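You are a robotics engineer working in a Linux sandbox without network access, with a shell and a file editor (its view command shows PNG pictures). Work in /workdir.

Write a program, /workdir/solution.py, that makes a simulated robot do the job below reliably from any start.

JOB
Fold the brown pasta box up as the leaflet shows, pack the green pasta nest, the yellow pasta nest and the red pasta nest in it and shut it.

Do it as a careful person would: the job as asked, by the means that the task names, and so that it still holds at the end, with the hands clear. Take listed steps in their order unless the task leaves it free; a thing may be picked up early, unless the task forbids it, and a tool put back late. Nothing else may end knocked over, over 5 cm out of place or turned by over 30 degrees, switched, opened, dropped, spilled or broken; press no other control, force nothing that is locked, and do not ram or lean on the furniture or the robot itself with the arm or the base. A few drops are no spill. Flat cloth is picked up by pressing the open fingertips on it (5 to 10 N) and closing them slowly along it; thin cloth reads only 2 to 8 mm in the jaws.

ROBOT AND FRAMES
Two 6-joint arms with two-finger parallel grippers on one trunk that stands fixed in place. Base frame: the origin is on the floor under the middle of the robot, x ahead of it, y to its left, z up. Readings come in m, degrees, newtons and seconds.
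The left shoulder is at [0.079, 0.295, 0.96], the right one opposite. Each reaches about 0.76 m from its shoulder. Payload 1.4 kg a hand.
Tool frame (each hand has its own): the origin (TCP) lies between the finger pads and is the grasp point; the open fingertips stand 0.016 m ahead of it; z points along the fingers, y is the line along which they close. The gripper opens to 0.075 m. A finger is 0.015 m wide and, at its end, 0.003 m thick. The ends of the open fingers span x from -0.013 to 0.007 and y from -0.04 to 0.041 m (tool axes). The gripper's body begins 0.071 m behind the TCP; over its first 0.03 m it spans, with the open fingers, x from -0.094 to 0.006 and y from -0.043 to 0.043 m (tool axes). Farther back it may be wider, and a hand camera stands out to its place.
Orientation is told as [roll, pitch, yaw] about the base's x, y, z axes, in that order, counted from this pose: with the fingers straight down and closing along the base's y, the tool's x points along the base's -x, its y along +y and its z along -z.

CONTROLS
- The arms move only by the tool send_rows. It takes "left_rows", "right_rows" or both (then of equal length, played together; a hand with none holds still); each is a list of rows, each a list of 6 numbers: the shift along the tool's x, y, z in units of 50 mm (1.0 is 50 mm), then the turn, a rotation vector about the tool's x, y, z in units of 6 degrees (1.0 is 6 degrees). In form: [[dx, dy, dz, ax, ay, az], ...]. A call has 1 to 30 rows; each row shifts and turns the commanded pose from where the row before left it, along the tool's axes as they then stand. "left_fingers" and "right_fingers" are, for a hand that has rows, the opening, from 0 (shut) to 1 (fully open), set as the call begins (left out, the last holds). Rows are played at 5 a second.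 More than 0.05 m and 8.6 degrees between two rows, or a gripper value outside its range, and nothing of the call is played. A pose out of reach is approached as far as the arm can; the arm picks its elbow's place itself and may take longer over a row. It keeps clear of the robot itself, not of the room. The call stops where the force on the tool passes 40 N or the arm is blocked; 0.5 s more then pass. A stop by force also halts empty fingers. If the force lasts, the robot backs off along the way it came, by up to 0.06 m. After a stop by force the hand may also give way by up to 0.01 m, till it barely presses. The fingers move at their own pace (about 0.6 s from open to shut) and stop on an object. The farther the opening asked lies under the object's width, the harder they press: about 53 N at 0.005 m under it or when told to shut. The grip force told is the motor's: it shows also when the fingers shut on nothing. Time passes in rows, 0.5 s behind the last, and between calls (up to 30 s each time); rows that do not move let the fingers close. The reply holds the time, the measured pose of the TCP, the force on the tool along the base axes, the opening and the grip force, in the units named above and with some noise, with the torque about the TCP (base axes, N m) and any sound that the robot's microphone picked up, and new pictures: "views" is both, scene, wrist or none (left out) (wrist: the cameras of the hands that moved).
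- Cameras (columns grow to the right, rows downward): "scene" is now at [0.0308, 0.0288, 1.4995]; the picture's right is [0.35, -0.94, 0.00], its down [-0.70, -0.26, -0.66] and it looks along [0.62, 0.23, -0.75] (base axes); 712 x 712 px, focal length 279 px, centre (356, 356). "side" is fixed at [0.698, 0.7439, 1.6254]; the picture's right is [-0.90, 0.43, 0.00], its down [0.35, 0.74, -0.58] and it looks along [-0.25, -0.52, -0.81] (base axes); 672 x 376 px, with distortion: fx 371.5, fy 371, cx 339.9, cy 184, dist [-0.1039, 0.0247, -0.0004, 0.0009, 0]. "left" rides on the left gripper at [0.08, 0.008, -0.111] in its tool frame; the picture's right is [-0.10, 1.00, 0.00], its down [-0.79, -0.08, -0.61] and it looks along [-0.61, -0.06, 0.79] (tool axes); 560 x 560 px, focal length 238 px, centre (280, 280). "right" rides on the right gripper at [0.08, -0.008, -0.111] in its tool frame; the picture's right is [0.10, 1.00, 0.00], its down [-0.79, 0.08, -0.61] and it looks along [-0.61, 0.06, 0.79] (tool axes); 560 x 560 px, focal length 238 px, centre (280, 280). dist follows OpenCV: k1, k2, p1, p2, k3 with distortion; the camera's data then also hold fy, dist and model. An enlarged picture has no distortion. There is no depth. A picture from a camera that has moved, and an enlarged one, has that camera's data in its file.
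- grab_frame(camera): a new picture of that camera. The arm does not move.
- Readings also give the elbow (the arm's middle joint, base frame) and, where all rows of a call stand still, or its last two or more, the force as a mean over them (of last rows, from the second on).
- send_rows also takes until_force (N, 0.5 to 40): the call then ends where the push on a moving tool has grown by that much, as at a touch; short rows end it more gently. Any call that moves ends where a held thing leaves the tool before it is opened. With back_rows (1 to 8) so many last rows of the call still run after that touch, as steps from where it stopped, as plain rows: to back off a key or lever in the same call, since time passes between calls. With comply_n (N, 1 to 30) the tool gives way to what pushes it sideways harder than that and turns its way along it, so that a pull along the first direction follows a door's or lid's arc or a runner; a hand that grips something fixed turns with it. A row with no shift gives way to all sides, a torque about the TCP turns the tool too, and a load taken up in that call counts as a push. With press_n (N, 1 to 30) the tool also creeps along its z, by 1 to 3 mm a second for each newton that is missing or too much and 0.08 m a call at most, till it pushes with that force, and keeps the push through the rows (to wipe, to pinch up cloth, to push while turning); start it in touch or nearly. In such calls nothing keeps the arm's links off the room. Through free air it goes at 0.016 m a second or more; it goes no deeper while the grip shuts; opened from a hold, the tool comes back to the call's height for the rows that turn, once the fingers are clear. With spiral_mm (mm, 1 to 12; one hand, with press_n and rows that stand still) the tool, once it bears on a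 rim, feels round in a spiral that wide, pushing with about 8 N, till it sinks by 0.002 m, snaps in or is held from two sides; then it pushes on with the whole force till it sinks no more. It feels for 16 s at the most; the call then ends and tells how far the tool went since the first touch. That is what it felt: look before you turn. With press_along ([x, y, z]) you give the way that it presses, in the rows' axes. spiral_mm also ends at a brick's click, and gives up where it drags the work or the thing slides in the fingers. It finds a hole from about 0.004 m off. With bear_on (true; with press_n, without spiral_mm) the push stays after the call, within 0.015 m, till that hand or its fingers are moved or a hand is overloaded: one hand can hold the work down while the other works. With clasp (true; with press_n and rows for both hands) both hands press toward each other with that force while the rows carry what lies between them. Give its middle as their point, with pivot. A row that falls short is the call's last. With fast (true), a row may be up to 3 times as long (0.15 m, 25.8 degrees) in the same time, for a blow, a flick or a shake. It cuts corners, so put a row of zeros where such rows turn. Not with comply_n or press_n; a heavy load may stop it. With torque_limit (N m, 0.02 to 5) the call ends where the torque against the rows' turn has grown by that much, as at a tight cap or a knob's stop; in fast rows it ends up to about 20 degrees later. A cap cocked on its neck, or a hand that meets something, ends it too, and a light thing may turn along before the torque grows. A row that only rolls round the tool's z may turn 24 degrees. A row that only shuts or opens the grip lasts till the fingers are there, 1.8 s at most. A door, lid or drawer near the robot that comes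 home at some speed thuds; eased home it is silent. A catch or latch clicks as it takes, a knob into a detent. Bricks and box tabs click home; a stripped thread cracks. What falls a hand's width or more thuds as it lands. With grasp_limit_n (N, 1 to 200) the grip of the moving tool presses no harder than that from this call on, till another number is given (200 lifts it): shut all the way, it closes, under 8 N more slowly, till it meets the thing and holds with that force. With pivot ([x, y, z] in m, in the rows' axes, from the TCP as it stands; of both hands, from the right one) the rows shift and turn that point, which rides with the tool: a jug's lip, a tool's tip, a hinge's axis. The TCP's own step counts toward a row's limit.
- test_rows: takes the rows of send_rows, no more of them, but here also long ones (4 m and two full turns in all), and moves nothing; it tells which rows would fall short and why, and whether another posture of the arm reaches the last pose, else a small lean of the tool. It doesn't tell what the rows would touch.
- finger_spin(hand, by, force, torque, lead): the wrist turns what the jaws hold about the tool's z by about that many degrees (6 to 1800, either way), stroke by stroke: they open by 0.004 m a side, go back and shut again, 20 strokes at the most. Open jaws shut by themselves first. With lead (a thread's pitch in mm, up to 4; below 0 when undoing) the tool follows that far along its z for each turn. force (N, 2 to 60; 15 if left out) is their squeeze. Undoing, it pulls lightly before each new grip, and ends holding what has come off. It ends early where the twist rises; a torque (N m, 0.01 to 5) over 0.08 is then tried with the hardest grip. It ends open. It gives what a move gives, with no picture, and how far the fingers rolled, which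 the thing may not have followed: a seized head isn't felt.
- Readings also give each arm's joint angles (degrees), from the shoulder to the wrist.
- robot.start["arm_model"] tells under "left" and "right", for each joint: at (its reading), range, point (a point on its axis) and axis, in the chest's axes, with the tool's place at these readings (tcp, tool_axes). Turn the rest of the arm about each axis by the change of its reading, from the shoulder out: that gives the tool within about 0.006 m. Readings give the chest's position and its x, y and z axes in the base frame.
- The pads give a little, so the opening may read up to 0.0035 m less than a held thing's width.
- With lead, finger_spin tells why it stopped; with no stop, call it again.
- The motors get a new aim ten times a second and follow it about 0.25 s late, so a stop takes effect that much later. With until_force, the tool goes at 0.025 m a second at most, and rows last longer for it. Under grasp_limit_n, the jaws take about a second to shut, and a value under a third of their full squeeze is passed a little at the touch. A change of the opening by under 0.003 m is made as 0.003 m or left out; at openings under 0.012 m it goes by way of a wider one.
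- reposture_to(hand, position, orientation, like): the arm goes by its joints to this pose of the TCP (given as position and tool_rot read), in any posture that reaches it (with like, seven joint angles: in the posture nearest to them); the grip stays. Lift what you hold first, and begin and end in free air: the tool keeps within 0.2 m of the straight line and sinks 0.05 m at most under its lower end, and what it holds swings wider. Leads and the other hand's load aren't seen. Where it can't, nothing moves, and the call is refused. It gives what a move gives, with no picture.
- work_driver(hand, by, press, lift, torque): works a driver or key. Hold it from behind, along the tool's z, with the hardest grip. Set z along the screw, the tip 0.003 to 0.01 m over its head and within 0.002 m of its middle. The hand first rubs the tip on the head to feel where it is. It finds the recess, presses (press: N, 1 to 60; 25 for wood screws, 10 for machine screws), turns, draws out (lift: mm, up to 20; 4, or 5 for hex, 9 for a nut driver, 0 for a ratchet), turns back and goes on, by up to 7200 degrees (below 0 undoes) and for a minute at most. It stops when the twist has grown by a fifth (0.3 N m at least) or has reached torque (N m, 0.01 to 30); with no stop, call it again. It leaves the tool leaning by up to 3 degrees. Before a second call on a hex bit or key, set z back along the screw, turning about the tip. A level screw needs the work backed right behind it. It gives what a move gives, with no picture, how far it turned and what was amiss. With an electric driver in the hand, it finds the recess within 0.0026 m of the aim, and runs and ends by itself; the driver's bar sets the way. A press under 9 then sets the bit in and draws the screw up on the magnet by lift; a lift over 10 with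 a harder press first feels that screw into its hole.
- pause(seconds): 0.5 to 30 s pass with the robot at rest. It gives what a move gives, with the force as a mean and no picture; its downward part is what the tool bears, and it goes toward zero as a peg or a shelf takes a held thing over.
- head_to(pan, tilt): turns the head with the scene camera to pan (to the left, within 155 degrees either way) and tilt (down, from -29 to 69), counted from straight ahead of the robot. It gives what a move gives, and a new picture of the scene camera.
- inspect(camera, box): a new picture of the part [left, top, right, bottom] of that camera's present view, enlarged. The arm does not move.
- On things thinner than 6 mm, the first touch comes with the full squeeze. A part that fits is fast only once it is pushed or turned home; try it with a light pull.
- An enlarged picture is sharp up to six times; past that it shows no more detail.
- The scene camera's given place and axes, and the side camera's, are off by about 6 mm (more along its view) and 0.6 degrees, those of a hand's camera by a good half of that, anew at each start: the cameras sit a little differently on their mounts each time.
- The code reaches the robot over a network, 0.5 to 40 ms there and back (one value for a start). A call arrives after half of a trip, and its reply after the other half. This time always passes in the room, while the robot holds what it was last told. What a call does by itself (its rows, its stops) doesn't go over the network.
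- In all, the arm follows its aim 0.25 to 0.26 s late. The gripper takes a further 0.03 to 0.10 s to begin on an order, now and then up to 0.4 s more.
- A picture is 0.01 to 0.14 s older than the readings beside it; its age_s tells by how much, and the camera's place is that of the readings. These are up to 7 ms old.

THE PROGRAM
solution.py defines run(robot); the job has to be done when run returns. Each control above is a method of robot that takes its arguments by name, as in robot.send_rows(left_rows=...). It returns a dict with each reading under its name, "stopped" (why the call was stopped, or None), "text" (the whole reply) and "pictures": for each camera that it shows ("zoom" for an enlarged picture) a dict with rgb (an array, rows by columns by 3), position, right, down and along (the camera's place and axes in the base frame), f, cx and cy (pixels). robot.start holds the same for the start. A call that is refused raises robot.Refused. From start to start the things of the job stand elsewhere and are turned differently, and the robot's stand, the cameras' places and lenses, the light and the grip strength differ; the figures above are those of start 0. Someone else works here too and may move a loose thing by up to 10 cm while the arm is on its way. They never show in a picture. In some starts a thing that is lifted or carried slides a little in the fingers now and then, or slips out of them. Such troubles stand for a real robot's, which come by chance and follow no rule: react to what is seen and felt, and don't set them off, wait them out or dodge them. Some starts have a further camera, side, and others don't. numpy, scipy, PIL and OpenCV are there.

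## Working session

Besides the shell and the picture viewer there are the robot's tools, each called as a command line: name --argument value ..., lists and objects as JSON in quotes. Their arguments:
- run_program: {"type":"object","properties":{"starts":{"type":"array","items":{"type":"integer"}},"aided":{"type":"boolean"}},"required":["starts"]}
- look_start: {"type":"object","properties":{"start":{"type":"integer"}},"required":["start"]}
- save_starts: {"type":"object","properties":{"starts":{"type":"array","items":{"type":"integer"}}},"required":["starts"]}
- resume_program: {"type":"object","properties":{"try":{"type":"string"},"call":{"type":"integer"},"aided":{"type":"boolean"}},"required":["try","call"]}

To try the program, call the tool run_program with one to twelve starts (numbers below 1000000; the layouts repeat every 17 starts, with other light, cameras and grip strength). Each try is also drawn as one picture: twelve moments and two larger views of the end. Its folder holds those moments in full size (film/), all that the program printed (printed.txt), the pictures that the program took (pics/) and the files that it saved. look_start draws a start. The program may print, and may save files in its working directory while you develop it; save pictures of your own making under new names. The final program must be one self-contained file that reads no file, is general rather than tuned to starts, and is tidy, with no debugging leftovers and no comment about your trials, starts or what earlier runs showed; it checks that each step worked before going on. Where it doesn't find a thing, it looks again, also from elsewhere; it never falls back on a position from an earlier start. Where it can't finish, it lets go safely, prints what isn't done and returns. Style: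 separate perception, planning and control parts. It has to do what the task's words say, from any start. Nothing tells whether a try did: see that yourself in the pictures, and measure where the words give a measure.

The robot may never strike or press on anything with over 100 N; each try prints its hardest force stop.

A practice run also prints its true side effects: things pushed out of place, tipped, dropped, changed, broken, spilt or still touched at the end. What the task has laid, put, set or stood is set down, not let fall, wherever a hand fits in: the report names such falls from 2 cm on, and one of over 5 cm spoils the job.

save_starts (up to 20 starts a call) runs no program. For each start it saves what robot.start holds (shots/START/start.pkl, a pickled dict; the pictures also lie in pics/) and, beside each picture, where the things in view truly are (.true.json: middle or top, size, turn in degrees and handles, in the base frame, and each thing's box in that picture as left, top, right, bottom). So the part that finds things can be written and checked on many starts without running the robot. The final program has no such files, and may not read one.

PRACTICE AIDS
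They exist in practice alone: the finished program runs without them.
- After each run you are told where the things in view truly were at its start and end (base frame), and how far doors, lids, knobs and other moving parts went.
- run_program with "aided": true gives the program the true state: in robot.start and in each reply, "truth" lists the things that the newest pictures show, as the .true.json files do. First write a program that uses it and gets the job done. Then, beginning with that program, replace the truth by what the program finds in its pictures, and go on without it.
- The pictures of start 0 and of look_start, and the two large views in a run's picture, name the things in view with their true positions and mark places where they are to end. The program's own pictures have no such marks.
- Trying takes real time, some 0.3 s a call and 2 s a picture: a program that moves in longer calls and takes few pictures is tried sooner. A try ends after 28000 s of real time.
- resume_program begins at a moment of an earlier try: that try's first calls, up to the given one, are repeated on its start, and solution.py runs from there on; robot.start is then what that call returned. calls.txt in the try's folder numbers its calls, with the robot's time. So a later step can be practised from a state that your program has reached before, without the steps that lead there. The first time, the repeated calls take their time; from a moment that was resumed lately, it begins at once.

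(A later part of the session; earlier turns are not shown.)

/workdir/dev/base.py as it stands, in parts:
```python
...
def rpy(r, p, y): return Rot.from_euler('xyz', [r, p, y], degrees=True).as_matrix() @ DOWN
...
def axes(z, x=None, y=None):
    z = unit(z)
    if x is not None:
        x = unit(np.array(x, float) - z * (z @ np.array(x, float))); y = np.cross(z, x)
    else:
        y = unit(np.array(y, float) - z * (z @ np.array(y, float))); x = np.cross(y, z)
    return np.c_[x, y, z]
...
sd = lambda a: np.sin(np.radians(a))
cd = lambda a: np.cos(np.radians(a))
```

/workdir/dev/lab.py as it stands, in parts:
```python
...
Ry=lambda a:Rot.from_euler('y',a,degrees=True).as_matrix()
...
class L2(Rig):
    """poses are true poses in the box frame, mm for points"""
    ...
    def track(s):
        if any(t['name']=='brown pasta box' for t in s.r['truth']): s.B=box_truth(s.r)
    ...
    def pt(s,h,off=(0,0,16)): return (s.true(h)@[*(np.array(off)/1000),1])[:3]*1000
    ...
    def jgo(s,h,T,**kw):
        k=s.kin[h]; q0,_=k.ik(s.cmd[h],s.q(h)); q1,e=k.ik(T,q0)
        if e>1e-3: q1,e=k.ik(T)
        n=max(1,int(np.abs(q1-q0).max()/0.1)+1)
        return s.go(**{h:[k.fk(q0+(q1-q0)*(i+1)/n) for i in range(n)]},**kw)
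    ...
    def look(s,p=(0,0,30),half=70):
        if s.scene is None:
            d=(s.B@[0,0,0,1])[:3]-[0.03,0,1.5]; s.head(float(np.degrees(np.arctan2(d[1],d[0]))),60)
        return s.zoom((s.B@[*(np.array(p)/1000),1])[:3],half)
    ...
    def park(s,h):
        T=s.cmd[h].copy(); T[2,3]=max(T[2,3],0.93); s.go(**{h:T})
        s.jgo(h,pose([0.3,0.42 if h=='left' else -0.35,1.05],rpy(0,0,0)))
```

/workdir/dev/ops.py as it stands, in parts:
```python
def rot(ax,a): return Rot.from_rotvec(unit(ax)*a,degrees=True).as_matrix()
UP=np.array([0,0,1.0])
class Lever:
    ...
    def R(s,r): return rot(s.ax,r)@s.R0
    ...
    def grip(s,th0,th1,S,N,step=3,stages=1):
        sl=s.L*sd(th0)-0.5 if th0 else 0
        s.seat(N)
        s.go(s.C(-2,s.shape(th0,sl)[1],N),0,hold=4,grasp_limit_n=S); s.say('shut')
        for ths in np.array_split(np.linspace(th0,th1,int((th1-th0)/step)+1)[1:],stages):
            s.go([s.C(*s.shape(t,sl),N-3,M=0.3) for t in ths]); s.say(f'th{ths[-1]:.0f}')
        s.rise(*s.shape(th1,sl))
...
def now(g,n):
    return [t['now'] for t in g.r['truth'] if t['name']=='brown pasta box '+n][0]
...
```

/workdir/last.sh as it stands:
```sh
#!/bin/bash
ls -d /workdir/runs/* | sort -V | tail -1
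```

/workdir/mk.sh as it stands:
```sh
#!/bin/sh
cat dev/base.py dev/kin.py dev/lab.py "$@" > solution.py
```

run_program --starts '[9]' --aided true

```text
start 9: the program ran to its end; ended at 87 s after 62 calls; force stops 0; side effects: none; picture: runs/014_start9/film.png
truly, at the start (base frame, m): brown pasta box middle [0.392, 0.069, 0.751], turned 45.0 degrees; green pasta nest middle [0.655, -0.325, 0.771], turned 47.0 degrees; brown pasta box inside top [0.391, 0.07, 0.753], turned 45.0 degrees; yellow pasta nest middle [0.589, -0.264, 0.771], turned 97.0 degrees; red pasta nest middle [0.523, -0.202, 0.771], turned 147.0 degrees; brown pasta box left back ear middle [0.24, 0.058, 0.751], turned to 0.0 degrees (shut 90.0, open 0.0); brown pasta box left side middle [0.31, -0.013, 0.751], turned to 0.0 degrees (shut 90.0, open 0.0); brown pasta box back wall middle [0.321, 0.14, 0.751], turned to -0.0 degrees (shut 90.0, open 0.0); brown pasta box left lid wing middle [0.177, 0.135, 0.751], turned to 0.0 degrees (shut 90.0, open 0.0); brown pasta box lid middle [0.253, 0.208, 0.751], turned to 0.0 degrees (shut 90.0, open 0.0); brown pasta box left front ear middle [0.383, -0.085, 0.751], turned to -0.0 degrees (shut 90.0, open 0.0); brown pasta box front wall middle [0.464, -0.002, 0.751], turned to -0.0 degrees (shut 90.0, open 0.0); pasta board middle [0.589, -0.264, 0.754], turned 47.0 degrees; brown pasta box right back ear middle [0.403, 0.221, 0.751], turned to 0.0 degrees (shut 90.0, open 0.0); brown pasta box wall top middle [0.483, -0.022, 0.751], turned to -0.0 degrees (shut 90.0, open 0.0); brown pasta box lid flap middle [0.189, 0.272, 0.751], turned to 0.0 degrees (shut 90.0, open 0.0)
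truly, at the end (base frame, m): brown pasta box middle [0.362, 0.045, 0.752], turned 43.0 degrees; green pasta nest middle [0.655, -0.325, 0.771], turned 47.0 degrees; brown pasta box inside top [0.361, 0.047, 0.753], turned 43.0 degrees; yellow pasta nest middle [0.589, -0.264, 0.771], turned 97.0 degrees; red pasta nest middle [0.523, -0.202, 0.771], turned 147.0 degrees; box leaflet middle [0.505, 0.453, 0.883], turned -38.0 degrees; brown pasta box right lid wing middle [0.305, 0.263, 0.752], turned to 0.1 degrees (shut 90.0, open 0.0); brown pasta box lid flap middle [0.168, 0.257, 0.752], turned to 0.0 degrees (shut 90.0, open 0.0); brown pasta box right back ear middle [0.378, 0.196, 0.761], turned to 0.0 degrees (shut 90.0, open 0.0); brown pasta box left front ear middle [0.346, -0.108, 0.754], turned to 0.1 degrees (shut 90.0, open 0.0); brown pasta box lid middle [0.229, 0.19, 0.752], turned to -0.0 degrees (shut 90.0, open 0.0); pasta board middle [0.589, -0.264, 0.754], turned 47.0 degrees; brown pasta box back wall middle [0.294, 0.119, 0.752], turned to 0.0 degrees (shut 90.0, open 0.0); brown pasta box left side middle [0.277, -0.033, 0.754], turned to 5.6 degrees (shut 90.0, open 0.0); brown pasta box inner wall middle [0.467, -0.069, 0.752], turned to -0.0 degrees (shut 90.0, open 0.0); brown pasta box right side middle [0.446, 0.122, 0.761], turned to 22.6 degrees (shut 90.0, open 0.0)
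truly, parts that move: brown pasta box left back ear turns from 90 (shut) to 0 (open) degrees: 0 at the start, 0 to 0 on the way, 0 at the end; brown pasta box left side turns from 90 (shut) to 0 (open) degrees: 0 at the start, 0 to 20.6 on the way, 5.6 at the end; brown pasta box back wall turns from 90 (shut) to 0 (open) degrees: -0 at the start, -0 to 0.1 on the way, 0 at the end; brown pasta box left lid wing turns from 90 (shut) to 0 (open) degrees: 0 at the start, 0 to 0 on the way, 0 at the end; brown pasta box lid turns from 90 (shut) to 0 (open) degrees: 0 at the start, -0.1 to 0 on the way, -0 at the end; brown pasta box left front ear turns from 90 (shut) to 0 (open) degrees: -0 at the start, -0 to 0.2 on the way, 0.1 at the end; brown pasta box front wall turns from 90 (shut) to 0 (open) degrees: -0 at the start, -0 to 0.3 on the way, 0.2 at the end; brown pasta box right back ear turns from 90 (shut) to 0 (open) degrees: 0 at the start, 0 to 0 on the way, 0 at the end
```

```bash
cd /workdir; cat $(./last.sh)/log.txt
```

```text
seat l p=69.9,3.0,-1.6 z=-0.04,0.01,-1.00 F=0,1,-23 g=75.0/0  |392,69,751,45
shut l p=69.9,3.7,-2.2 z=-0.04,0.01,-1.00 F=0,1,-22 g=69.0/16  |393,69,751,45
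th15 l p=70.0,2.9,-0.8 z=0.14,0.01,-0.99 F=1,1,-20 g=68.0/16 R=16 |393,69,751,45
th30 l p=73.0,3.6,-0.2 z=0.33,0.01,-0.94 F=-0,1,-20 g=63.1/9 R=31 |393,69,751,45
free l p=70.6,1.8,12.0 z=0.33,0.01,-0.94 F=-1,-1,2 g=75.0/0 R=10 |393,69,752,45
seat l p=70.0,1.6,-0.5 z=-0.03,0.01,-1.00 F=0,1,-18 g=74.9/0 R=10 |393,69,751,45
shut l p=70.0,2.0,-0.7 z=-0.04,0.01,-1.00 F=0,1,-18 g=67.8/9 R=10 |393,69,751,45
th30 l p=71.7,2.4,0.4 z=0.22,0.01,-0.98 F=1,1,-16 g=64.2/8 R=31 |393,69,751,45
th46 l p=76.0,3.0,1.1 z=0.42,0.01,-0.91 F=-1,1,-15 g=56.6/5 R=46 |392,69,751,45
th62 l p=81.2,1.7,2.2 z=0.59,0.01,-0.81 F=-4,0,-11 g=43.9/8 R=45 |386,63,751,44
free l p=72.7,1.2,15.1 z=0.58,0.01,-0.81 F=-1,-1,-0 g=67.8/0 R=20 |384,62,752,44
seat l p=70.1,1.0,-0.4 z=-0.03,0.01,-1.00 F=0,1,-16 g=74.9/0 R=20 |384,62,751,44
th20 r-2 g66 l p=70.5,0.9,-0.4 z=-0.03,0.00,-1.00 F=1,1,-17 g=65.9/1 R=20 |384,63,751,44
th34 r8 g64 l p=70.2,1.4,-0.1 z=0.14,-0.00,-0.99 F=0,1,-16 g=65.7/0 R=30 |384,63,751,44
th49 r18 g61 l p=72.1,1.7,0.1 z=0.32,0.01,-0.95 F=-1,1,-16 g=61.6/0 R=41 |384,62,751,44
th64 r28 g58 l p=73.1,1.3,0.7 z=0.48,0.01,-0.87 F=-2,1,-16 g=57.4/0 R=48 |382,61,751,44
th78 r39 g53 l p=74.0,1.1,1.0 z=0.64,0.00,-0.77 F=-3,1,-17 g=53.0/0 R=54 |380,59,751,44
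th93 r49 g48 l p=75.2,1.6,1.6 z=0.78,0.00,-0.63 F=-5,2,-17 g=46.7/0 R=23 |372,54,751,43
th108 r61 g43 l p=75.2,1.8,1.6 z=0.88,0.00,-0.47 F=-6,2,-17 g=41.4/0 R=23 |372,54,751,43
free l p=70.3,0.8,71.7 z=0.72,0.00,-0.70 F=-0,0,-0 g=54.5/0 R=23 |369,52,752,43
seat l p=-71.7,7.0,-2.0 z=0.03,-0.32,-0.95 F=-0,1,-18 g=74.9/0 R=23 |369,52,751,43
shut l p=-72.6,7.7,-2.1 z=0.03,-0.32,-0.95 F=-0,1,-18 g=67.1/13 R=23 |368,51,751,43
th12 l p=-72.8,5.3,-0.3 z=-0.11,-0.32,-0.94 F=-1,1,-17 g=66.5/11 L=12 R=23 |368,51,751,43
th25 l p=-79.4,4.7,0.7 z=-0.21,-0.33,-0.92 F=-5,2,-10 g=29.5/0 R=23 |366,49,751,43
free l p=-72.2,1.3,13.5 z=-0.25,-0.34,-0.91 F=1,-0,1 g=75.0/0 R=23 |366,49,752,43
seat l p=-71.5,6.5,-1.2 z=0.03,-0.32,-0.95 F=0,1,-17 g=74.9/0 R=23 |366,49,751,43
shut l p=-71.6,6.7,-1.4 z=0.03,-0.32,-0.95 F=-0,1,-17 g=67.3/9 R=23 |365,48,751,43
th21 l p=-72.3,4.1,0.3 z=-0.21,-0.33,-0.92 F=-1,1,-16 g=65.5/10 L=21 R=23 |365,48,751,43
th41 l p=-75.2,3.7,1.6 z=-0.42,-0.33,-0.84 F=-1,2,-13 g=46.5/0 L=4 R=23 |365,48,751,43
th62 l p=-79.1,4.1,3.0 z=-0.60,-0.33,-0.73 F=1,3,-5 g=16.3/0 L=4 R=23 |363,46,751,43
free l p=-74.9,0.3,14.3 z=-0.65,-0.34,-0.68 F=4,1,3 g=68.2/0 L=4 R=23 |363,47,752,43
seat l p=-71.3,3.1,-0.3 z=0.03,-0.33,-0.94 F=0,1,-16 g=75.0/0 L=4 R=23 |363,47,751,43
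th4 r-2 g69 l p=-71.5,3.7,-0.5 z=0.03,-0.33,-0.94 F=-1,1,-18 g=69.7/5 L=4 R=23 |363,46,751,43
th22 r10 g68 l p=-71.2,3.4,-0.2 z=-0.17,-0.33,-0.93 F=-1,1,-16 g=67.4/3 L=18 R=23 |362,46,751,43
th39 r22 g65 l p=-72.5,2.6,0.5 z=-0.36,-0.34,-0.87 F=1,2,-16 g=63.5/0 L=6 R=23 |362,46,751,43
th56 r35 g62 l p=-72.6,2.5,0.6 z=-0.55,-0.34,-0.76 F=1,2,-17 g=61.6/0 L=6 R=23 |362,46,751,43
th73 r48 g57 l p=-72.3,1.9,0.8 z=-0.70,-0.34,-0.62 F=1,2,-18 g=56.2/0 L=6 R=23 |362,45,751,43
th91 r62 g51 l p=-72.2,1.6,0.9 z=-0.83,-0.34,-0.44 F=1,3,-19 g=50.0/0 L=6 R=23 |362,45,751,43
th108 r77 g45 l p=-71.7,2.0,7.4 z=-0.91,-0.34,-0.22 F=-2,-1,-21 g=42.6/0 L=6 R=23 |362,45,751,43
free l p=-71.0,-1.8,70.3 z=-0.83,-0.34,-0.44 F=2,2,1 g=57.6/0 L=6 R=23 |362,45,752,43
```

```bash
cd /workdir; cat >> dev/ops.py <<'E'
def hold(g,h,p,R,N=25,F=(0,0),off=(5,0,16)):
    g.jgo(h,g.C(h,[*p,70],R,off),lf=0,rf=0,grasp_limit_n=200); g.go(**{h:g.C(h,[*p,9],R,off)})
    g.go(**{h:[g.C(h,[*p,2.6],R,off),g.C(h,[*p,1],R,off,F=(*F,-N))]},step=0.006); g.say('hold',h,off=off)
def unhold(g,h,R,off=(5,0,16),up=70):
    p=g.pt(h,off); p[2]=2.6
    g.go(**{h:[g.C(h,p,R,off),g.C(h,p+[0,0,up],R,off)]})
class Scoop:
    def __init__(s,g,h,O,d,L,cam,lean=30,tilt=0,sl=6,M=0.3):
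        s.g=g; s.h=h; s.O=np.array([*O,1.3]); s.d=np.array([*d,0.0]); s.L=L; s.sl=sl; s.lean=lean; s.M=M
        s.ax=np.cross(s.d,UP); s.R=rot(s.ax,-lean)@axes([0,0,-1],x=cam*s.ax)@Ry(tilt); s.sy=-np.sign(s.R[:,1]@s.d)
        s.off=(1,s.sy*2.5,16)
    def dirs(s,th): return s.d*cd(th)+UP*sd(th), -s.d*sd(th)+UP*cd(th)
    def p(s,th):
        u,n=s.dirs(th); a=min(0,th-(97-s.lean)); u2,_=s.dirs(th-a)
        return s.O+u*s.L-n*1.3-u2*s.sl
    def C(s,th,load=1,back=0):
        u,n=s.dirs(th); F=(n*s.M/s.L*1000-u*4*np.clip((70-th)/40,0,1))*load
        return s.g.C(s.h,s.p(th)+s.d*back,s.R,s.off,F=F)
    def go(s,T,**kw): return s.g.go(**{s.h:T},**kw)
    def say(s,t): s.g.say(t,s.h,off=s.off)
E
cat > dev/e4.py <<'E'
def run(robot):
    g=L2(robot); g.park('right'); g.look(); g.dz['left']=-0.0015
    v=Lever(g,'left',(91.5,0),(1,0),48,-1)
    g.jgo('left',v.C(-2,75,up=70),lf=1,rf=1)
    v.grip(0,28,20,28,stages=4); g.track()
    g.go(left=v.C(0,75,up=70)); 
    s=Scoop(g,'left',(91.5,0),(1,0),48,-1); n='right side'
    g.go(left=g.C('left',[155,0,70],s.R,s.off),lf=0,grasp_limit_n=200)
    hold(g,'right',(15,0),Ry(-35)@rpy(0,0,0),25,(3,0))
    th=now(g,n)
    s.go([s.C(th,0,12),s.C(th,0,0)],step=0.02); s.say('in')
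    for top,wait in ((45,0),(45,6),(70,0),(90,0),(110,0),(110,10),(125,0)):
        th=now(g,n)
        s.go([s.C(t,min(1,0.2+(t-th)/16)) for t in np.arange(th,top+0.1,(top-th)/int((top-th)/4))]); s.say(f'to {top}')
        if wait: g.r=robot.pause(seconds=wait); s.say('waited')
        lo=max(12,top-45)
        s.go([s.C(t,max(0,1-(top-t)/20)) for t in np.arange(top,lo,-4)]); s.say('back')
        g.track()
    g.r=robot.pause(seconds=20); s.say('waited')
    g.look()
E
./mk.sh dev/ops.py dev/e4.py
```

```text
(no output)
```

run_program --starts '[9]' --aided true

```text
start 9: the program ran to its end; ended at 126 s after 39 calls; force stops 0; side effects: pasta box is still touched; picture: runs/015_start9/film.png
truly, at the start (base frame, m): brown pasta box middle [0.392, 0.069, 0.751], turned 45.0 degrees; green pasta nest middle [0.655, -0.325, 0.771], turned 47.0 degrees; brown pasta box inside top [0.391, 0.07, 0.753], turned 45.0 degrees; yellow pasta nest middle [0.589, -0.264, 0.771], turned 97.0 degrees; red pasta nest middle [0.523, -0.202, 0.771], turned 147.0 degrees; brown pasta box left back ear middle [0.24, 0.058, 0.751], turned to 0.0 degrees (shut 90.0, open 0.0); brown pasta box left side middle [0.31, -0.013, 0.751], turned to 0.0 degrees (shut 90.0, open 0.0); brown pasta box back wall middle [0.321, 0.14, 0.751], turned to -0.0 degrees (shut 90.0, open 0.0); brown pasta box left lid wing middle [0.177, 0.135, 0.751], turned to 0.0 degrees (shut 90.0, open 0.0); brown pasta box lid middle [0.253, 0.208, 0.751], turned to 0.0 degrees (shut 90.0, open 0.0); brown pasta box left front ear middle [0.383, -0.085, 0.751], turned to -0.0 degrees (shut 90.0, open 0.0); brown pasta box front wall middle [0.464, -0.002, 0.751], turned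 to -0.0 degrees (shut 90.0, open 0.0); pasta board middle [0.589, -0.264, 0.754], turned 47.0 degrees; brown pasta box right back ear middle [0.403, 0.221, 0.751], turned to 0.0 degrees (shut 90.0, open 0.0); brown pasta box wall top middle [0.483, -0.022, 0.751], turned to -0.0 degrees (shut 90.0, open 0.0); brown pasta box lid flap middle [0.189, 0.272, 0.751], turned to 0.0 degrees (shut 90.0, open 0.0)
truly, at the end (base frame, m): brown pasta box middle [0.394, 0.07, 0.751], turned 44.0 degrees; green pasta nest middle [0.655, -0.325, 0.771], turned 47.0 degrees; brown pasta box inside top [0.393, 0.071, 0.753], turned 44.0 degrees; yellow pasta nest middle [0.589, -0.264, 0.771], turned 97.0 degrees; red pasta nest middle [0.523, -0.202, 0.771], turned 147.0 degrees; brown pasta box right side middle [0.477, 0.151, 0.754], turned to 6.7 degrees (shut 90.0, open 0.0); brown pasta box right front ear middle [0.548, 0.077, 0.754], turned to 0.2 degrees (shut 90.0, open 0.0); brown pasta box front wall middle [0.464, -0.002, 0.752], turned to 0.0 degrees (shut 90.0, open 0.0); brown pasta box back wall middle [0.323, 0.142, 0.751], turned to 0.0 degrees (shut 90.0, open 0.0); brown pasta box left side middle [0.311, -0.011, 0.752], turned to 0.0 degrees (shut 90.0, open 0.0); brown pasta box wall top middle [0.483, -0.022, 0.752], turned to -0.0 degrees (shut 90.0, open 0.0); brown pasta box right back ear middle [0.406, 0.222, 0.754], turned to 0.2 degrees (shut 90.0, open 0.0); brown pasta box inner wall middle [0.502, -0.041, 0.752], turned to -0.0 degrees (shut 90.0, open 0.0); brown pasta box left front ear middle [0.382, -0.084, 0.752], turned to 0.0 degrees (shut 90.0, open 0.0); brown pasta box left back ear middle [0.241, 0.061, 0.752], turned to 0.0 degrees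 (shut 90.0, open 0.0); brown pasta box lid middle [0.257, 0.211, 0.751], turned to -0.0 degrees (shut 90.0, open 0.0)
truly, parts that move: brown pasta box left back ear turns from 90 (shut) to 0 (open) degrees: 0 at the start, 0 to 0 on the way, 0 at the end; brown pasta box left side turns from 90 (shut) to 0 (open) degrees: 0 at the start, 0 to 0 on the way, 0 at the end; brown pasta box back wall turns from 90 (shut) to 0 (open) degrees: -0 at the start, -0 to -0 on the way, 0 at the end; brown pasta box left lid wing turns from 90 (shut) to 0 (open) degrees: 0 at the start, 0 to 0 on the way, 0 at the end; brown pasta box lid turns from 90 (shut) to 0 (open) degrees: 0 at the start, 0 to 0 on the way, -0 at the end; brown pasta box left front ear turns from 90 (shut) to 0 (open) degrees: -0 at the start, -0 to -0 on the way, 0 at the end; brown pasta box front wall turns from 90 (shut) to 0 (open) degrees: -0 at the start, -0 to -0 on the way, 0 at the end; brown pasta box right back ear turns from 90 (shut) to 0 (open) degrees: 0 at the start, 0 to 0.2 on the way, 0.2 at the end
```

```bash
cd /workdir; cat $(./last.sh)/log.txt
```

```text
seat l p=70.9,2.8,-1.6 z=-0.03,0.01,-1.00 F=0,1,-23 g=74.9/0  |392,69,751,45
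shut l p=70.2,3.2,-2.1 z=-0.04,0.01,-1.00 F=1,1,-23 g=68.0/16  |392,69,751,45
th9 l p=70.6,2.1,-0.7 z=0.07,0.01,-1.00 F=1,1,-21 g=67.6/16 R=10 |392,69,751,45
th16 l p=70.3,3.3,-1.1 z=0.15,0.01,-0.99 F=1,1,-20 g=67.3/16 R=16 |392,69,751,45
th22 l p=70.7,3.4,-1.0 z=0.22,0.02,-0.97 F=1,0,-20 g=66.5/16 R=22 |392,69,751,45
th28 l p=76.6,3.7,-0.3 z=0.31,0.01,-0.95 F=-1,1,-19 g=60.2/8 R=28 |392,69,751,45
free l p=71.5,1.4,12.2 z=0.31,0.01,-0.95 F=-1,-1,2 g=75.0/0 R=9 |392,69,752,45
IK miss left 0.0565 [  9.  82.   9.  88.  66. -39.]
limit left [  9.  82.   9.  92.  66. -40.]
hold r p=6.4,-0.3,-7.2 z=0.55,0.00,-0.83 F=0,0,-18 g=0.0/38 R=9 |392,69,751,45
IK miss left 0.0409 [ 10.  93.   2.  88.  66. -39.]
limit left [ 10.  93.   2.  92.  66. -40.]
IK miss left 0.0369 [ 11.  93.   2.  88.  66. -38.]
limit left [ 11.  93.   2.  92.  66. -39.]
in l p=156.0,-14.2,-0.1 z=-0.34,-0.19,-0.92 F=-6,-2,-15 g=0.0/37 R=9 |392,69,751,45
IK miss left 0.0369 [ 11.  93.   2.  88.  66. -38.]
limit left [ 11.  93.   2.  92.  65. -39.]
IK miss left 0.0376 [ 11.  93.   2.  88.  66. -38.]
limit left [ 11.  92.   2.  93.  64. -39.]
IK miss left 0.0383 [ 11.  93.   2.  88.  66. -38.]
limit left [ 11.  92.   2.  94.  64. -38.]
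IK miss left 0.039 [ 11.  92.   2.  88.  66. -37.]
limit left [ 11.  92.   2.  95.  63. -38.]
IK miss left 0.0395 [ 11.  92.   2.  88.  66. -37.]
limit left [ 12.  91.   2.  95.  62. -37.]
IK miss left 0.04 [ 11.  92.   2.  88.  65. -37.]
limit left [ 12.  91.   2.  95.  62. -37.]
IK miss left 0.0403 [ 11.  91.   2.  88.  65. -37.]
limit left [ 12.  91.   2.  95.  62. -37.]
IK miss left 0.0406 [ 11.  91.   2.  88.  65. -37.]
limit left [ 12.  90.   2.  95.  62. -37.]
IK miss left 0.0407 [ 11.  91.   2.  88.  65. -37.]
limit left [ 12.  90.   2.  95.  62. -37.]
IK miss left 0.0407 [ 12.  90.   2.  88.  65. -37.]
limit left [ 12.  90.   2.  94.  62. -37.]
to 45 l p=139.5,-19.8,12.7 z=-0.36,-0.18,-0.91 F=-5,-5,1 g=0.0/37 R=19 |392,69,751,45
IK miss left 0.0407 [ 12.  90.   2.  88.  65. -37.]
limit left [ 12.  90.   2.  94.  62. -37.]
IK miss left 0.0407 [ 11.  91.   2.  88.  65. -37.]
limit left [ 12.  90.   2.  94.  63. -37.]
IK miss left 0.0406 [ 11.  91.   2.  88.  65. -37.]
limit left [ 12.  90.   2.  93.  64. -38.]
IK miss left 0.0403 [ 11.  91.   2.  88.  65. -37.]
limit left [ 12.  91.   2.  93.  64. -38.]
IK miss left 0.04 [ 11.  91.   2.  88.  65. -37.]
limit left [ 11.  91.   2.  92.  65. -39.]
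IK miss left 0.0395 [ 11.  92.   2.  88.  66. -37.]
limit left [ 11.  91.   2.  92.  66. -39.]
IK miss left 0.039 [ 11.  92.   2.  88.  66. -37.]
limit left [ 11.  92.   2.  92.  66. -39.]
IK miss left 0.0384 [ 11.  93.   2.  88.  66. -38.]
limit left [ 11.  92.   2.  92.  66. -39.]
IK miss left 0.0377 [ 11.  93.   2.  88.  66. -38.]
limit left [ 11.  92.   2.  92.  66. -39.]
back l p=139.7,-14.3,-3.6 z=-0.39,-0.19,-0.90 F=1,-1,-6 g=0.0/37 R=9 |392,69,751,45
IK miss left 0.0369 [ 11.  93.   2.  88.  66. -38.]
limit left [ 11.  93.   2.  92.  65. -39.]
IK miss left 0.0376 [ 11.  93.   2.  88.  66. -38.]
limit left [ 11.  92.   2.  93.  64. -39.]
IK miss left 0.0383 [ 11.  93.   2.  88.  66. -38.]
limit left [ 11.  92.   2.  94.  64. -38.]
IK miss left 0.039 [ 11.  92.   2.  88.  66. -37.]
limit left [ 11.  92.   2.  95.  63. -38.]
IK miss left 0.0395 [ 11.  92.   2.  88.  66. -37.]
limit left [ 12.  91.   2.  95.  62. -37.]
IK miss left 0.04 [ 11.  92.   2.  88.  65. -37.]
limit left [ 12.  91.   2.  95.  62. -37.]
IK miss left 0.0403 [ 11.  91.   2.  88.  65. -37.]
limit left [ 12.  91.   2.  95.  62. -37.]
IK miss left 0.0406 [ 11.  91.   2.  88.  65. -37.]
limit left [ 12.  90.   2.  95.  62. -37.]
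IK miss left 0.0407 [ 11.  91.   2.  88.  65. -37.]
limit left [ 12.  90.   2.  95.  62. -37.]
IK miss left 0.0407 [ 12.  90.   2.  88.  65. -37.]
limit left [ 12.  90.   2.  94.  62. -37.]
to 45 l p=138.5,-20.7,11.0 z=-0.36,-0.19,-0.91 F=-6,-3,4 g=0.0/37 R=18 |392,69,751,45
waited l p=138.5,-20.8,11.7 z=-0.36,-0.19,-0.91 F=-6,-2,4 g=0.0/37 R=18 |392,69,751,45
IK miss left 0.0407 [ 12.  90.   2.  88.  65. -37.]
limit left [ 12.  90.   2.  94.  62. -37.]
IK miss left 0.0407 [ 11.  91.   2.  88.  65. -37.]
limit left [ 12.  90.   2.  94.  63. -37.]
IK miss left 0.0406 [ 11.  91.   2.  88.  65. -37.]
limit left [ 12.  90.   2.  93.  64. -38.]
IK miss left 0.0403 [ 11.  91.   2.  88.  65. -37.]
limit left [ 12.  91.   2.  93.  64. -38.]
IK miss left 0.04 [ 11.  91.   2.  88.  65. -37.]
limit left [ 11.  91.   2.  92.  65. -39.]
IK miss left 0.0395 [ 11.  92.   2.  88.  66. -37.]
limit left [ 11.  91.   2.  92.  66. -39.]
IK miss left 0.039 [ 11.  92.   2.  88.  66. -37.]
limit left [ 11.  92.   2.  92.  66. -39.]
IK miss left 0.0384 [ 11.  93.   2.  88.  66. -38.]
limit left [ 11.  92.   2.  92.  66. -39.]
IK miss left 0.0377 [ 11.  93.   2.  88.  66. -38.]
limit left [ 11.  92.   2.  92.  66. -39.]
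back l p=145.1,-23.2,2.9 z=-0.37,-0.23,-0.90 F=-2,3,-10 g=0.0/37 R=9 |392,69,751,45
IK miss left 0.037 [ 11.  93.   2.  88.  66. -38.]
limit left [ 11.  93.   2.  92.  65. -39.]
IK miss left 0.0377 [ 11.  93.   2.  88.  66. -38.]
limit left [ 11.  92.   2.  93.  64. -39.]
IK miss left 0.0384 [ 11.  92.   2.  88.  66. -37.]
limit left [ 11.  92.   2.  94.  64. -38.]
IK miss left 0.039 [ 11.  92.   2.  88.  66. -37.]
limit left [ 11.  92.   2.  95.  63. -38.]
IK miss left 0.0396 [ 11.  92.   2.  88.  66. -37.]
limit left [ 12.  91.   2.  95.  62. -37.]
IK miss left 0.04 [ 11.  91.   2.  88.  65. -37.]
limit left [ 12.  91.   2.  95.  62. -37.]
IK miss left 0.0404 [ 11.  91.   2.  88.  65. -37.]
limit left [ 12.  91.   2.  95.  62. -37.]
IK miss left 0.0406 [ 11.  91.   2.  88.  65. -37.]
limit left [ 12.  90.   2.  95.  62. -37.]
IK miss left 0.0407 [ 11.  91.   2.  88.  65. -37.]
limit left [ 12.  90.   2.  95.  62. -37.]
IK miss left 0.0407 [ 12.  90.   2.  88.  65. -37.]
limit left [ 12.  90.   2.  94.  62. -37.]
IK miss left 0.0405 [ 12.  90.   2.  88.  65. -36.]
limit left [ 13.  90.   2.  94.  62. -37.]
IK miss left 0.0402 [ 12.  90.   2.  88.  65. -36.]
limit left [ 13.  89.   2.  94.  62. -36.]
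IK miss left 0.0396 [ 12.  90.   2.  88.  65. -36.]
limit left [ 13.  89.   2.  94.  62. -36.]
IK miss left 0.0387 [ 13.  89.   2.  88.  65. -36.]
limit left [ 13.  89.   2.  94.  62. -36.]
IK miss left 0.0377 [ 13.  89.   2.  88.  65. -35.]
limit left [ 14.  89.   2.  94.  62. -36.]
IK miss left 0.0364 [ 13.  89.   2.  88.  65. -35.]
limit left [ 14.  89.   2.  94.  62. -35.]
to 70 l p=132.7,-22.3,18.7 z=-0.34,-0.16,-0.93 F=-7,-7,4 g=0.0/37 R=31 |393,69,751,45
IK miss left 0.0364 [ 13.  89.   2.  88.  65. -35.]
limit left [ 14.  89.   2.  94.  62. -35.]
IK miss left 0.0376 [ 13.  89.   2.  88.  65. -35.]
limit left [ 14.  89.   2.  94.  63. -36.]
IK miss left 0.0387 [ 13.  89.   2.  88.  65. -36.]
limit left [ 13.  89.   2.  93.  63. -36.]
IK miss left 0.0395 [ 12.  90.   2.  88.  65. -36.]
limit left [ 13.  89.   2.  93.  64. -37.]
IK miss left 0.0401 [ 12.  90.   2.  88.  65. -36.]
limit left [ 12.  89.   2.  92.  65. -37.]
IK miss left 0.0405 [ 12.  90.   2.  88.  65. -36.]
limit left [ 12.  90.   2.  92.  66. -38.]
IK miss left 0.0407 [ 12.  90.   2.  88.  65. -36.]
limit left [ 12.  90.   2.  92.  66. -38.]
IK miss left 0.0407 [ 11.  91.   2.  88.  65. -37.]
limit left [ 12.  90.   2.  92.  66. -38.]
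IK miss left 0.0406 [ 11.  91.   2.  88.  65. -37.]
limit left [ 12.  90.   2.  92.  66. -39.]
IK miss left 0.0404 [ 11.  91.   2.  88.  65. -37.]
limit left [ 11.  91.   2.  92.  66. -39.]
IK miss left 0.0401 [ 11.  91.   2.  88.  65. -37.]
limit left [ 11.  91.   2.  92.  66. -39.]
IK miss left 0.0396 [ 11.  92.   2.  88.  66. -37.]
limit left [ 11.  91.   2.  92.  66. -39.]
back l p=144.1,-22.6,2.1 z=-0.37,-0.22,-0.90 F=0,1,-1 g=0.0/37 R=8 |393,69,751,45
IK miss left 0.0372 [ 10.  93.   2.  88.  66. -38.]
limit left [ 11.  93.   2.  92.  65. -39.]
IK miss left 0.0379 [ 11.  93.   2.  88.  66. -38.]
limit left [ 11.  92.   2.  93.  64. -39.]
IK miss left 0.0386 [ 11.  93.   2.  88.  66. -38.]
limit left [ 11.  92.   2.  94.  64. -38.]
IK miss left 0.0393 [ 11.  92.   2.  88.  66. -37.]
limit left [ 11.  92.   2.  95.  63. -38.]
IK miss left 0.0398 [ 11.  92.   2.  88.  66. -37.]
limit left [ 12.  91.   2.  95.  62. -37.]
IK miss left 0.0403 [ 11.  92.   2.  88.  65. -37.]
limit left [ 12.  91.   2.  95.  62. -37.]
IK miss left 0.0407 [ 11.  91.   2.  88.  65. -37.]
limit left [ 12.  91.   2.  95.  62. -37.]
IK miss left 0.041 [ 11.  91.   2.  88.  65. -37.]
limit left [ 12.  90.   2.  95.  62. -37.]
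IK miss left 0.0412 [ 11.  91.   2.  88.  65. -37.]
limit left [ 12.  90.   2.  95.  62. -37.]
IK miss left 0.0413 [ 12.  90.   2.  88.  65. -37.]
limit left [ 12.  90.   2.  94.  62. -37.]
IK miss left 0.0411 [ 12.  90.   2.  88.  65. -36.]
limit left [ 13.  90.   2.  94.  62. -37.]
IK miss left 0.0408 [ 12.  90.   2.  88.  65. -36.]
limit left [ 13.  89.   2.  94.  62. -36.]
IK miss left 0.0403 [ 12.  90.   2.  88.  65. -36.]
limit left [ 13.  89.   2.  94.  62. -36.]
IK miss left 0.0396 [ 13.  89.   2.  88.  65. -36.]
limit left [ 13.  89.   2.  94.  62. -36.]
IK miss left 0.0387 [ 13.  89.   2.  88.  65. -35.]
limit left [ 14.  89.   2.  94.  62. -36.]
IK miss left 0.0375 [ 13.  89.   2.  88.  65. -35.]
limit left [ 14.  89.   2.  94.  62. -35.]
IK miss left 0.0361 [ 13.  89.   2.  88.  65. -35.]
limit left [ 14.  89.   2.  94.  62. -35.]
IK miss left 0.0344 [ 14.  89.   2.  88.  65. -35.]
limit left [ 14.  89.   2.  94.  62. -35.]
IK miss left 0.0324 [ 14.  89.   2.  88.  65. -34.]
limit left [ 15.  89.   2.  94.  62. -35.]
IK miss left 0.03 [ 14.  89.   2.  88.  65. -34.]
limit left [ 15.  89.   2.  94.  62. -34.]
IK miss left 0.0272 [ 14.  89.   2.  88.  64. -34.]
limit left [ 15.  89.   3.  94.  62. -34.]
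to 90 l p=132.3,-23.5,18.5 z=-0.30,-0.15,-0.94 F=-12,-7,2 g=0.0/38 R=26 |393,69,751,45
IK miss left 0.0272 [ 14.  89.   2.  88.  64. -34.]
limit left [ 15.  89.   3.  94.  62. -34.]
IK miss left 0.03 [ 14.  89.   2.  88.  65. -34.]
limit left [ 15.  89.   2.  94.  62. -35.]
IK miss left 0.0323 [ 14.  89.   2.  88.  65. -34.]
limit left [ 14.  89.   2.  93.  63. -35.]
IK miss left 0.0343 [ 14.  89.   2.  88.  65. -35.]
limit left [ 14.  89.   2.  93.  64. -36.]
IK miss left 0.0359 [ 13.  89.   2.  88.  65. -35.]
limit left [ 14.  89.   2.  92.  64. -36.]
IK miss left 0.0373 [ 13.  89.   2.  88.  65. -35.]
limit left [ 13.  89.   2.  92.  65. -37.]
IK miss left 0.0385 [ 13.  89.   2.  88.  65. -35.]
limit left [ 13.  89.   2.  92.  65. -37.]
IK miss left 0.0395 [ 13.  89.   2.  88.  65. -36.]
limit left [ 13.  89.   2.  92.  65. -37.]
IK miss left 0.0402 [ 12.  90.   2.  88.  65. -36.]
limit left [ 13.  89.   2.  92.  65. -38.]
IK miss left 0.0407 [ 12.  90.   2.  88.  65. -36.]
limit left [ 12.  89.   2.  92.  65. -38.]
IK miss left 0.0411 [ 12.  90.   2.  88.  65. -36.]
limit left [ 12.  90.   2.  92.  66. -38.]
IK miss left 0.0412 [ 12.  90.   2.  88.  65. -37.]
limit left [ 12.  90.   2.  92.  66. -38.]
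back l p=141.7,-28.3,13.6 z=-0.35,-0.23,-0.91 F=-1,1,-0 g=0.0/38 R=8 |393,69,751,45
IK miss left 0.0373 [ 10.  93.   2.  88.  66. -38.]
limit left [ 11.  93.   2.  92.  65. -39.]
IK miss left 0.038 [ 11.  93.   2.  88.  66. -38.]
limit left [ 11.  92.   2.  93.  64. -39.]
IK miss left 0.0387 [ 11.  93.   2.  88.  66. -38.]
limit left [ 11.  92.   2.  94.  64. -38.]
IK miss left 0.0393 [ 11.  92.   2.  88.  66. -37.]
limit left [ 11.  92.   2.  95.  63. -38.]
IK miss left 0.0399 [ 11.  92.   2.  88.  66. -37.]
limit left [ 12.  91.   2.  95.  62. -37.]
IK miss left 0.0404 [ 11.  92.   2.  88.  65. -37.]
limit left [ 12.  91.   2.  95.  62. -37.]
IK miss left 0.0408 [ 11.  91.   2.  88.  65. -37.]
limit left [ 12.  91.   2.  95.  62. -37.]
IK miss left 0.0411 [ 11.  91.   2.  88.  65. -37.]
limit left [ 12.  90.   2.  95.  62. -37.]
IK miss left 0.0412 [ 11.  91.   2.  88.  65. -37.]
limit left [ 12.  90.   2.  95.  62. -37.]
IK miss left 0.0413 [ 12.  90.   2.  88.  65. -37.]
limit left [ 12.  90.   2.  94.  62. -37.]
IK miss left 0.0411 [ 12.  90.   2.  88.  65. -36.]
limit left [ 13.  90.   2.  94.  62. -37.]
IK miss left 0.0408 [ 12.  90.   2.  88.  65. -36.]
limit left [ 13.  89.   2.  94.  62. -36.]
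IK miss left 0.0403 [ 12.  90.   2.  88.  65. -36.]
limit left [ 13.  89.   2.  94.  62. -36.]
IK miss left 0.0396 [ 13.  89.   2.  88.  65. -36.]
limit left [ 13.  89.   2.  94.  62. -36.]
IK miss left 0.0387 [ 13.  89.   2.  88.  65. -35.]
limit left [ 14.  89.   2.  94.  62. -36.]
IK miss left 0.0375 [ 13.  89.   2.  88.  65. -35.]
limit left [ 14.  89.   2.  94.  62. -35.]
IK miss left 0.0362 [ 13.  89.   2.  88.  65. -35.]
limit left [ 14.  89.   2.  94.  62. -35.]
IK miss left 0.0345 [ 14.  89.   2.  88.  65. -35.]
limit left [ 14.  89.   2.  94.  62. -35.]
IK miss left 0.0326 [ 14.  89.   2.  88.  65. -34.]
limit left [ 15.  89.   2.  94.  62. -35.]
IK miss left 0.0302 [ 14.  89.   2.  88.  65. -34.]
limit left [ 15.  89.   2.  94.  62. -35.]
IK miss left 0.0275 [ 14.  89.   2.  88.  64. -34.]
limit left [ 15.  89.   3.  94.  62. -34.]
IK miss left 0.0243 [ 15.  89.   2.  88.  64. -34.]
limit left [ 15.  89.   3.  94.  62. -34.]
IK miss left 0.0206 [ 15.  89.   2.  88.  64. -33.]
limit left [ 16.  89.   3.  94.  62. -34.]
IK miss left 0.0201 [ 15.  89.   2.  88.  64. -33.]
limit left [ 16.  89.   3.  94.  62. -34.]
IK miss left 0.0133 [ 16.  86.  10.  88.  64. -33.]
limit left [ 16.  86.  10.  94.  62. -34.]
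IK miss left 0.0141 [ 16.  87.   7.  88.  64. -33.]
limit left [ 17.  87.   8.  93.  62. -33.]
to 110 l p=82.6,-34.4,21.5 z=-0.45,-0.16,-0.88 F=2,-1,4 g=0.0/37 R=12 |393,69,751,44
IK miss left 0.0141 [ 16.  87.   7.  88.  64. -33.]
limit left [ 17.  87.   8.  93.  62. -33.]
IK miss left 0.0129 [ 16.  86.   9.  88.  64. -33.]
limit left [ 16.  86.  10.  93.  62. -34.]
IK miss left 0.0201 [ 15.  89.   2.  88.  64. -33.]
limit left [ 16.  89.   2.  93.  63. -34.]
IK miss left 0.0204 [ 15.  89.   2.  88.  64. -33.]
limit left [ 15.  89.   2.  93.  64. -35.]
IK miss left 0.0241 [ 15.  89.   2.  88.  64. -34.]
limit left [ 15.  89.   2.  92.  64. -35.]
IK miss left 0.0272 [ 14.  89.   2.  88.  64. -34.]
limit left [ 15.  89.   2.  92.  65. -36.]
IK miss left 0.03 [ 14.  89.   2.  88.  65. -34.]
limit left [ 14.  89.   2.  92.  65. -36.]
IK miss left 0.0323 [ 14.  89.   2.  88.  65. -34.]
limit left [ 14.  89.   2.  92.  65. -36.]
IK miss left 0.0343 [ 14.  89.   2.  88.  65. -35.]
limit left [ 14.  89.   2.  92.  65. -36.]
IK miss left 0.0359 [ 13.  89.   2.  88.  65. -35.]
limit left [ 14.  89.   2.  92.  65. -37.]
IK miss left 0.0373 [ 13.  89.   2.  88.  65. -35.]
limit left [ 13.  89.   2.  92.  65. -37.]
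IK miss left 0.0385 [ 13.  89.   2.  88.  65. -35.]
limit left [ 13.  89.   2.  92.  65. -37.]
back l p=130.4,-38.1,21.9 z=-0.36,-0.23,-0.90 F=1,-1,-0 g=0.0/38 R=12 |393,69,751,44
IK miss left 0.0399 [ 11.  93.   2.  88.  66. -38.]
limit left [ 11.  92.   2.  92.  66. -40.]
IK miss left 0.0407 [ 11.  93.   2.  88.  66. -38.]
limit left [ 11.  92.   2.  93.  65. -39.]
IK miss left 0.0413 [ 11.  92.   2.  88.  66. -38.]
limit left [ 12.  92.   2.  94.  64. -39.]
IK miss left 0.0419 [ 11.  92.   2.  88.  66. -38.]
limit left [ 12.  91.   2.  95.  63. -38.]
IK miss left 0.0424 [ 11.  92.   2.  88.  66. -38.]
limit left [ 12.  91.   2.  95.  62. -38.]
IK miss left 0.0429 [ 11.  91.   2.  88.  66. -38.]
limit left [ 12.  91.   2.  95.  62. -38.]
IK miss left 0.0432 [ 11.  91.   2.  88.  66. -38.]
limit left [ 12.  90.   2.  95.  62. -38.]
IK miss left 0.0434 [ 12.  91.   2.  88.  66. -37.]
limit left [ 12.  90.   2.  95.  63. -38.]
IK miss left 0.0436 [ 12.  90.   2.  88.  65. -37.]
limit left [ 13.  90.   2.  94.  63. -37.]
IK miss left 0.0436 [ 12.  90.   2.  88.  65. -37.]
limit left [ 13.  90.   2.  94.  63. -37.]
IK miss left 0.0434 [ 12.  90.   2.  88.  65. -37.]
limit left [ 13.  89.   2.  94.  62. -37.]
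IK miss left 0.043 [ 13.  90.   2.  88.  65. -37.]
limit left [ 13.  89.   2.  94.  62. -37.]
IK miss left 0.0425 [ 13.  89.   2.  88.  65. -36.]
limit left [ 14.  89.   2.  94.  62. -37.]
IK miss left 0.0418 [ 13.  89.   2.  88.  65. -36.]
limit left [ 14.  89.   2.  94.  62. -36.]
IK miss left 0.0408 [ 13.  89.   2.  88.  65. -36.]
limit left [ 14.  89.   2.  94.  62. -36.]
IK miss left 0.0397 [ 14.  89.   2.  88.  65. -36.]
limit left [ 14.  89.   2.  94.  62. -36.]
IK miss left 0.0384 [ 14.  89.   2.  88.  65. -35.]
limit left [ 15.  89.   2.  94.  62. -36.]
IK miss left 0.0367 [ 14.  89.   2.  88.  65. -35.]
limit left [ 15.  88.   2.  94.  62. -35.]
IK miss left 0.0348 [ 14.  89.   2.  88.  65. -35.]
limit left [ 15.  89.   2.  94.  62. -35.]
IK miss left 0.0325 [ 15.  89.   2.  88.  65. -35.]
limit left [ 15.  89.   3.  94.  62. -35.]
IK miss left 0.0298 [ 15.  89.   2.  88.  65. -34.]
limit left [ 16.  89.   3.  94.  62. -35.]
IK miss left 0.0267 [ 15.  89.   2.  88.  65. -34.]
limit left [ 16.  89.   3.  94.  62. -35.]
IK miss left 0.0232 [ 15.  89.   2.  88.  64. -34.]
limit left [ 16.  89.   3.  94.  62. -34.]
IK miss left 0.0205 [ 16.  89.   2.  88.  64. -34.]
limit left [ 17.  89.   3.  94.  62. -34.]
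IK miss left 0.0176 [ 16.  89.   3.  88.  64. -33.]
limit left [ 17.  89.   4.  94.  62. -34.]
to 110 l p=86.7,-40.1,20.7 z=-0.43,-0.20,-0.88 F=1,1,3 g=0.0/37 R=7 |393,69,751,44
waited l p=86.7,-40.4,21.1 z=-0.43,-0.20,-0.88 F=0,2,3 g=0.0/38 R=7 |393,69,751,44
IK miss left 0.0176 [ 16.  89.   3.  88.  64. -33.]
limit left [ 17.  89.   4.  94.  62. -34.]
IK miss left 0.0205 [ 16.  89.   2.  88.  64. -34.]
limit left [ 16.  89.   3.  93.  63. -34.]
IK miss left 0.023 [ 15.  89.   2.  88.  64. -34.]
limit left [ 16.  89.   2.  93.  63. -35.]
IK miss left 0.0265 [ 15.  89.   2.  88.  65. -34.]
limit left [ 16.  89.   2.  93.  64. -35.]
IK miss left 0.0296 [ 15.  89.   2.  88.  65. -34.]
limit left [ 15.  89.   2.  92.  64. -36.]
IK miss left 0.0322 [ 15.  89.   2.  88.  65. -35.]
limit left [ 15.  88.   2.  92.  65. -36.]
IK miss left 0.0345 [ 14.  89.   2.  88.  65. -35.]
limit left [ 15.  88.   2.  92.  65. -37.]
IK miss left 0.0365 [ 14.  89.   2.  88.  65. -35.]
limit left [ 14.  88.   2.  92.  65. -37.]
IK miss left 0.0381 [ 14.  89.   2.  88.  65. -35.]
limit left [ 14.  89.   2.  92.  65. -37.]
IK miss left 0.0395 [ 14.  89.   2.  88.  65. -36.]
limit left [ 14.  89.   2.  92.  65. -37.]
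IK miss left 0.0406 [ 13.  89.   2.  88.  65. -36.]
limit left [ 14.  89.   2.  92.  65. -37.]
IK miss left 0.0415 [ 13.  89.   2.  88.  65. -36.]
limit left [ 13.  89.   2.  92.  65. -38.]
back l p=129.6,-37.5,22.2 z=-0.35,-0.24,-0.91 F=1,1,1 g=0.0/38 R=7 |393,69,751,44
IK miss left 0.0391 [ 11.  93.   2.  88.  66. -38.]
limit left [ 11.  93.   2.  92.  66. -40.]
IK miss left 0.0399 [ 11.  93.   2.  88.  66. -38.]
limit left [ 11.  92.   2.  93.  65. -39.]
IK miss left 0.0406 [ 11.  93.   2.  88.  66. -38.]
limit left [ 11.  92.   2.  94.  64. -39.]
IK miss left 0.0412 [ 11.  92.   2.  88.  66. -38.]
limit left [ 12.  92.   2.  95.  63. -38.]
IK miss left 0.0418 [ 11.  92.   2.  88.  66. -38.]
limit left [ 12.  91.   2.  95.  63. -38.]
IK miss left 0.0423 [ 11.  92.   2.  88.  66. -38.]
limit left [ 12.  91.   2.  95.  62. -38.]
IK miss left 0.0428 [ 11.  91.   2.  88.  66. -38.]
limit left [ 12.  91.   2.  95.  62. -38.]
IK miss left 0.0432 [ 11.  91.   2.  88.  66. -38.]
limit left [ 12.  90.   2.  95.  62. -38.]
IK miss left 0.0434 [ 12.  91.   2.  88.  66. -37.]
limit left [ 12.  90.   2.  95.  63. -38.]
IK miss left 0.0436 [ 12.  90.   2.  88.  66. -37.]
limit left [ 13.  90.   2.  95.  63. -38.]
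IK miss left 0.0436 [ 12.  90.   2.  88.  65. -37.]
limit left [ 13.  90.   2.  94.  63. -37.]
IK miss left 0.0434 [ 12.  90.   2.  88.  65. -37.]
limit left [ 13.  89.   2.  94.  62. -37.]
IK miss left 0.0431 [ 12.  90.   2.  88.  65. -37.]
limit left [ 13.  89.   2.  94.  62. -37.]
IK miss left 0.0426 [ 13.  89.   2.  88.  65. -36.]
limit left [ 13.  89.   2.  94.  62. -37.]
IK miss left 0.042 [ 13.  89.   2.  88.  65. -36.]
limit left [ 14.  89.   2.  94.  62. -36.]
IK miss left 0.0411 [ 13.  89.   2.  88.  65. -36.]
limit left [ 14.  89.   2.  94.  62. -36.]
IK miss left 0.04 [ 14.  89.   2.  88.  65. -36.]
limit left [ 14.  89.   2.  94.  62. -36.]
IK miss left 0.0387 [ 14.  89.   2.  88.  65. -35.]
limit left [ 15.  89.   2.  94.  62. -36.]
IK miss left 0.0372 [ 14.  89.   2.  88.  65. -35.]
limit left [ 15.  88.   2.  94.  62. -36.]
IK miss left 0.0353 [ 14.  89.   2.  88.  65. -35.]
limit left [ 15.  89.   2.  94.  62. -35.]
IK miss left 0.0332 [ 15.  89.   2.  88.  65. -35.]
limit left [ 15.  89.   3.  94.  62. -35.]
IK miss left 0.0306 [ 15.  89.   2.  88.  65. -34.]
limit left [ 16.  89.   3.  94.  62. -35.]
IK miss left 0.0276 [ 15.  89.   2.  88.  65. -34.]
limit left [ 16.  89.   3.  94.  62. -35.]
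IK miss left 0.0243 [ 15.  89.   2.  88.  64. -34.]
limit left [ 16.  89.   3.  94.  62. -34.]
IK miss left 0.0206 [ 16.  89.   2.  88.  64. -34.]
limit left [ 16.  89.   3.  94.  62. -34.]
IK miss left 0.0189 [ 16.  89.   3.  88.  64. -33.]
limit left [ 17.  89.   3.  94.  62. -34.]
IK miss left 0.012 [ 16.  86.   9.  88.  64. -33.]
limit left [ 17.  86.   9.  93.  62. -34.]
IK miss left 0.0138 [ 16.  87.   7.  88.  64. -33.]
limit left [ 17.  87.   8.  93.  62. -34.]
IK miss left 0.014 [ 17.  86.   9.  88.  64. -33.]
limit left [ 17.  86.  10.  93.  63. -34.]
IK miss left 0.0194 [ 17.  86.  10.  88.  64. -32.]
limit left [ 18.  86.  10.  93.  63. -33.]
to 125 l p=74.7,-34.8,20.7 z=-0.45,-0.15,-0.88 F=0,2,2 g=0.0/38 R=7 |393,70,751,44
IK miss left 0.0194 [ 17.  86.  10.  88.  64. -32.]
limit left [ 18.  86.  10.  93.  63. -33.]
IK miss left 0.0141 [ 17.  86.   9.  88.  64. -33.]
limit left [ 17.  86.  10.  93.  63. -34.]
IK miss left 0.0138 [ 16.  87.   8.  88.  64. -33.]
limit left [ 17.  87.   8.  93.  63. -34.]
IK miss left 0.0119 [ 16.  86.   9.  88.  64. -33.]
limit left [ 17.  86.   9.  92.  64. -35.]
IK miss left 0.0186 [ 16.  89.   3.  88.  64. -33.]
limit left [ 16.  89.   3.  92.  64. -35.]
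IK miss left 0.0206 [ 16.  89.   2.  88.  64. -34.]
limit left [ 16.  89.   2.  92.  65. -35.]
IK miss left 0.0239 [ 15.  89.   2.  88.  64. -34.]
limit left [ 16.  89.   2.  92.  65. -36.]
IK miss left 0.0273 [ 15.  89.   2.  88.  65. -34.]
limit left [ 15.  89.   2.  92.  65. -36.]
IK miss left 0.0303 [ 15.  89.   2.  88.  65. -34.]
limit left [ 15.  88.   2.  92.  65. -36.]
IK miss left 0.0328 [ 15.  89.   2.  88.  65. -35.]
limit left [ 15.  88.   2.  92.  65. -36.]
IK miss left 0.035 [ 14.  89.   2.  88.  65. -35.]
limit left [ 15.  88.   2.  92.  65. -37.]
IK miss left 0.0369 [ 14.  89.   2.  88.  65. -35.]
limit left [ 14.  88.   2.  92.  65. -37.]
back l p=120.7,-42.0,23.8 z=-0.36,-0.24,-0.90 F=2,0,2 g=0.0/37 R=7 |393,70,751,44
waited l p=119.6,-41.6,22.6 z=-0.36,-0.24,-0.90 F=2,-0,3 g=0.0/37 R=7 |394,70,751,44
```

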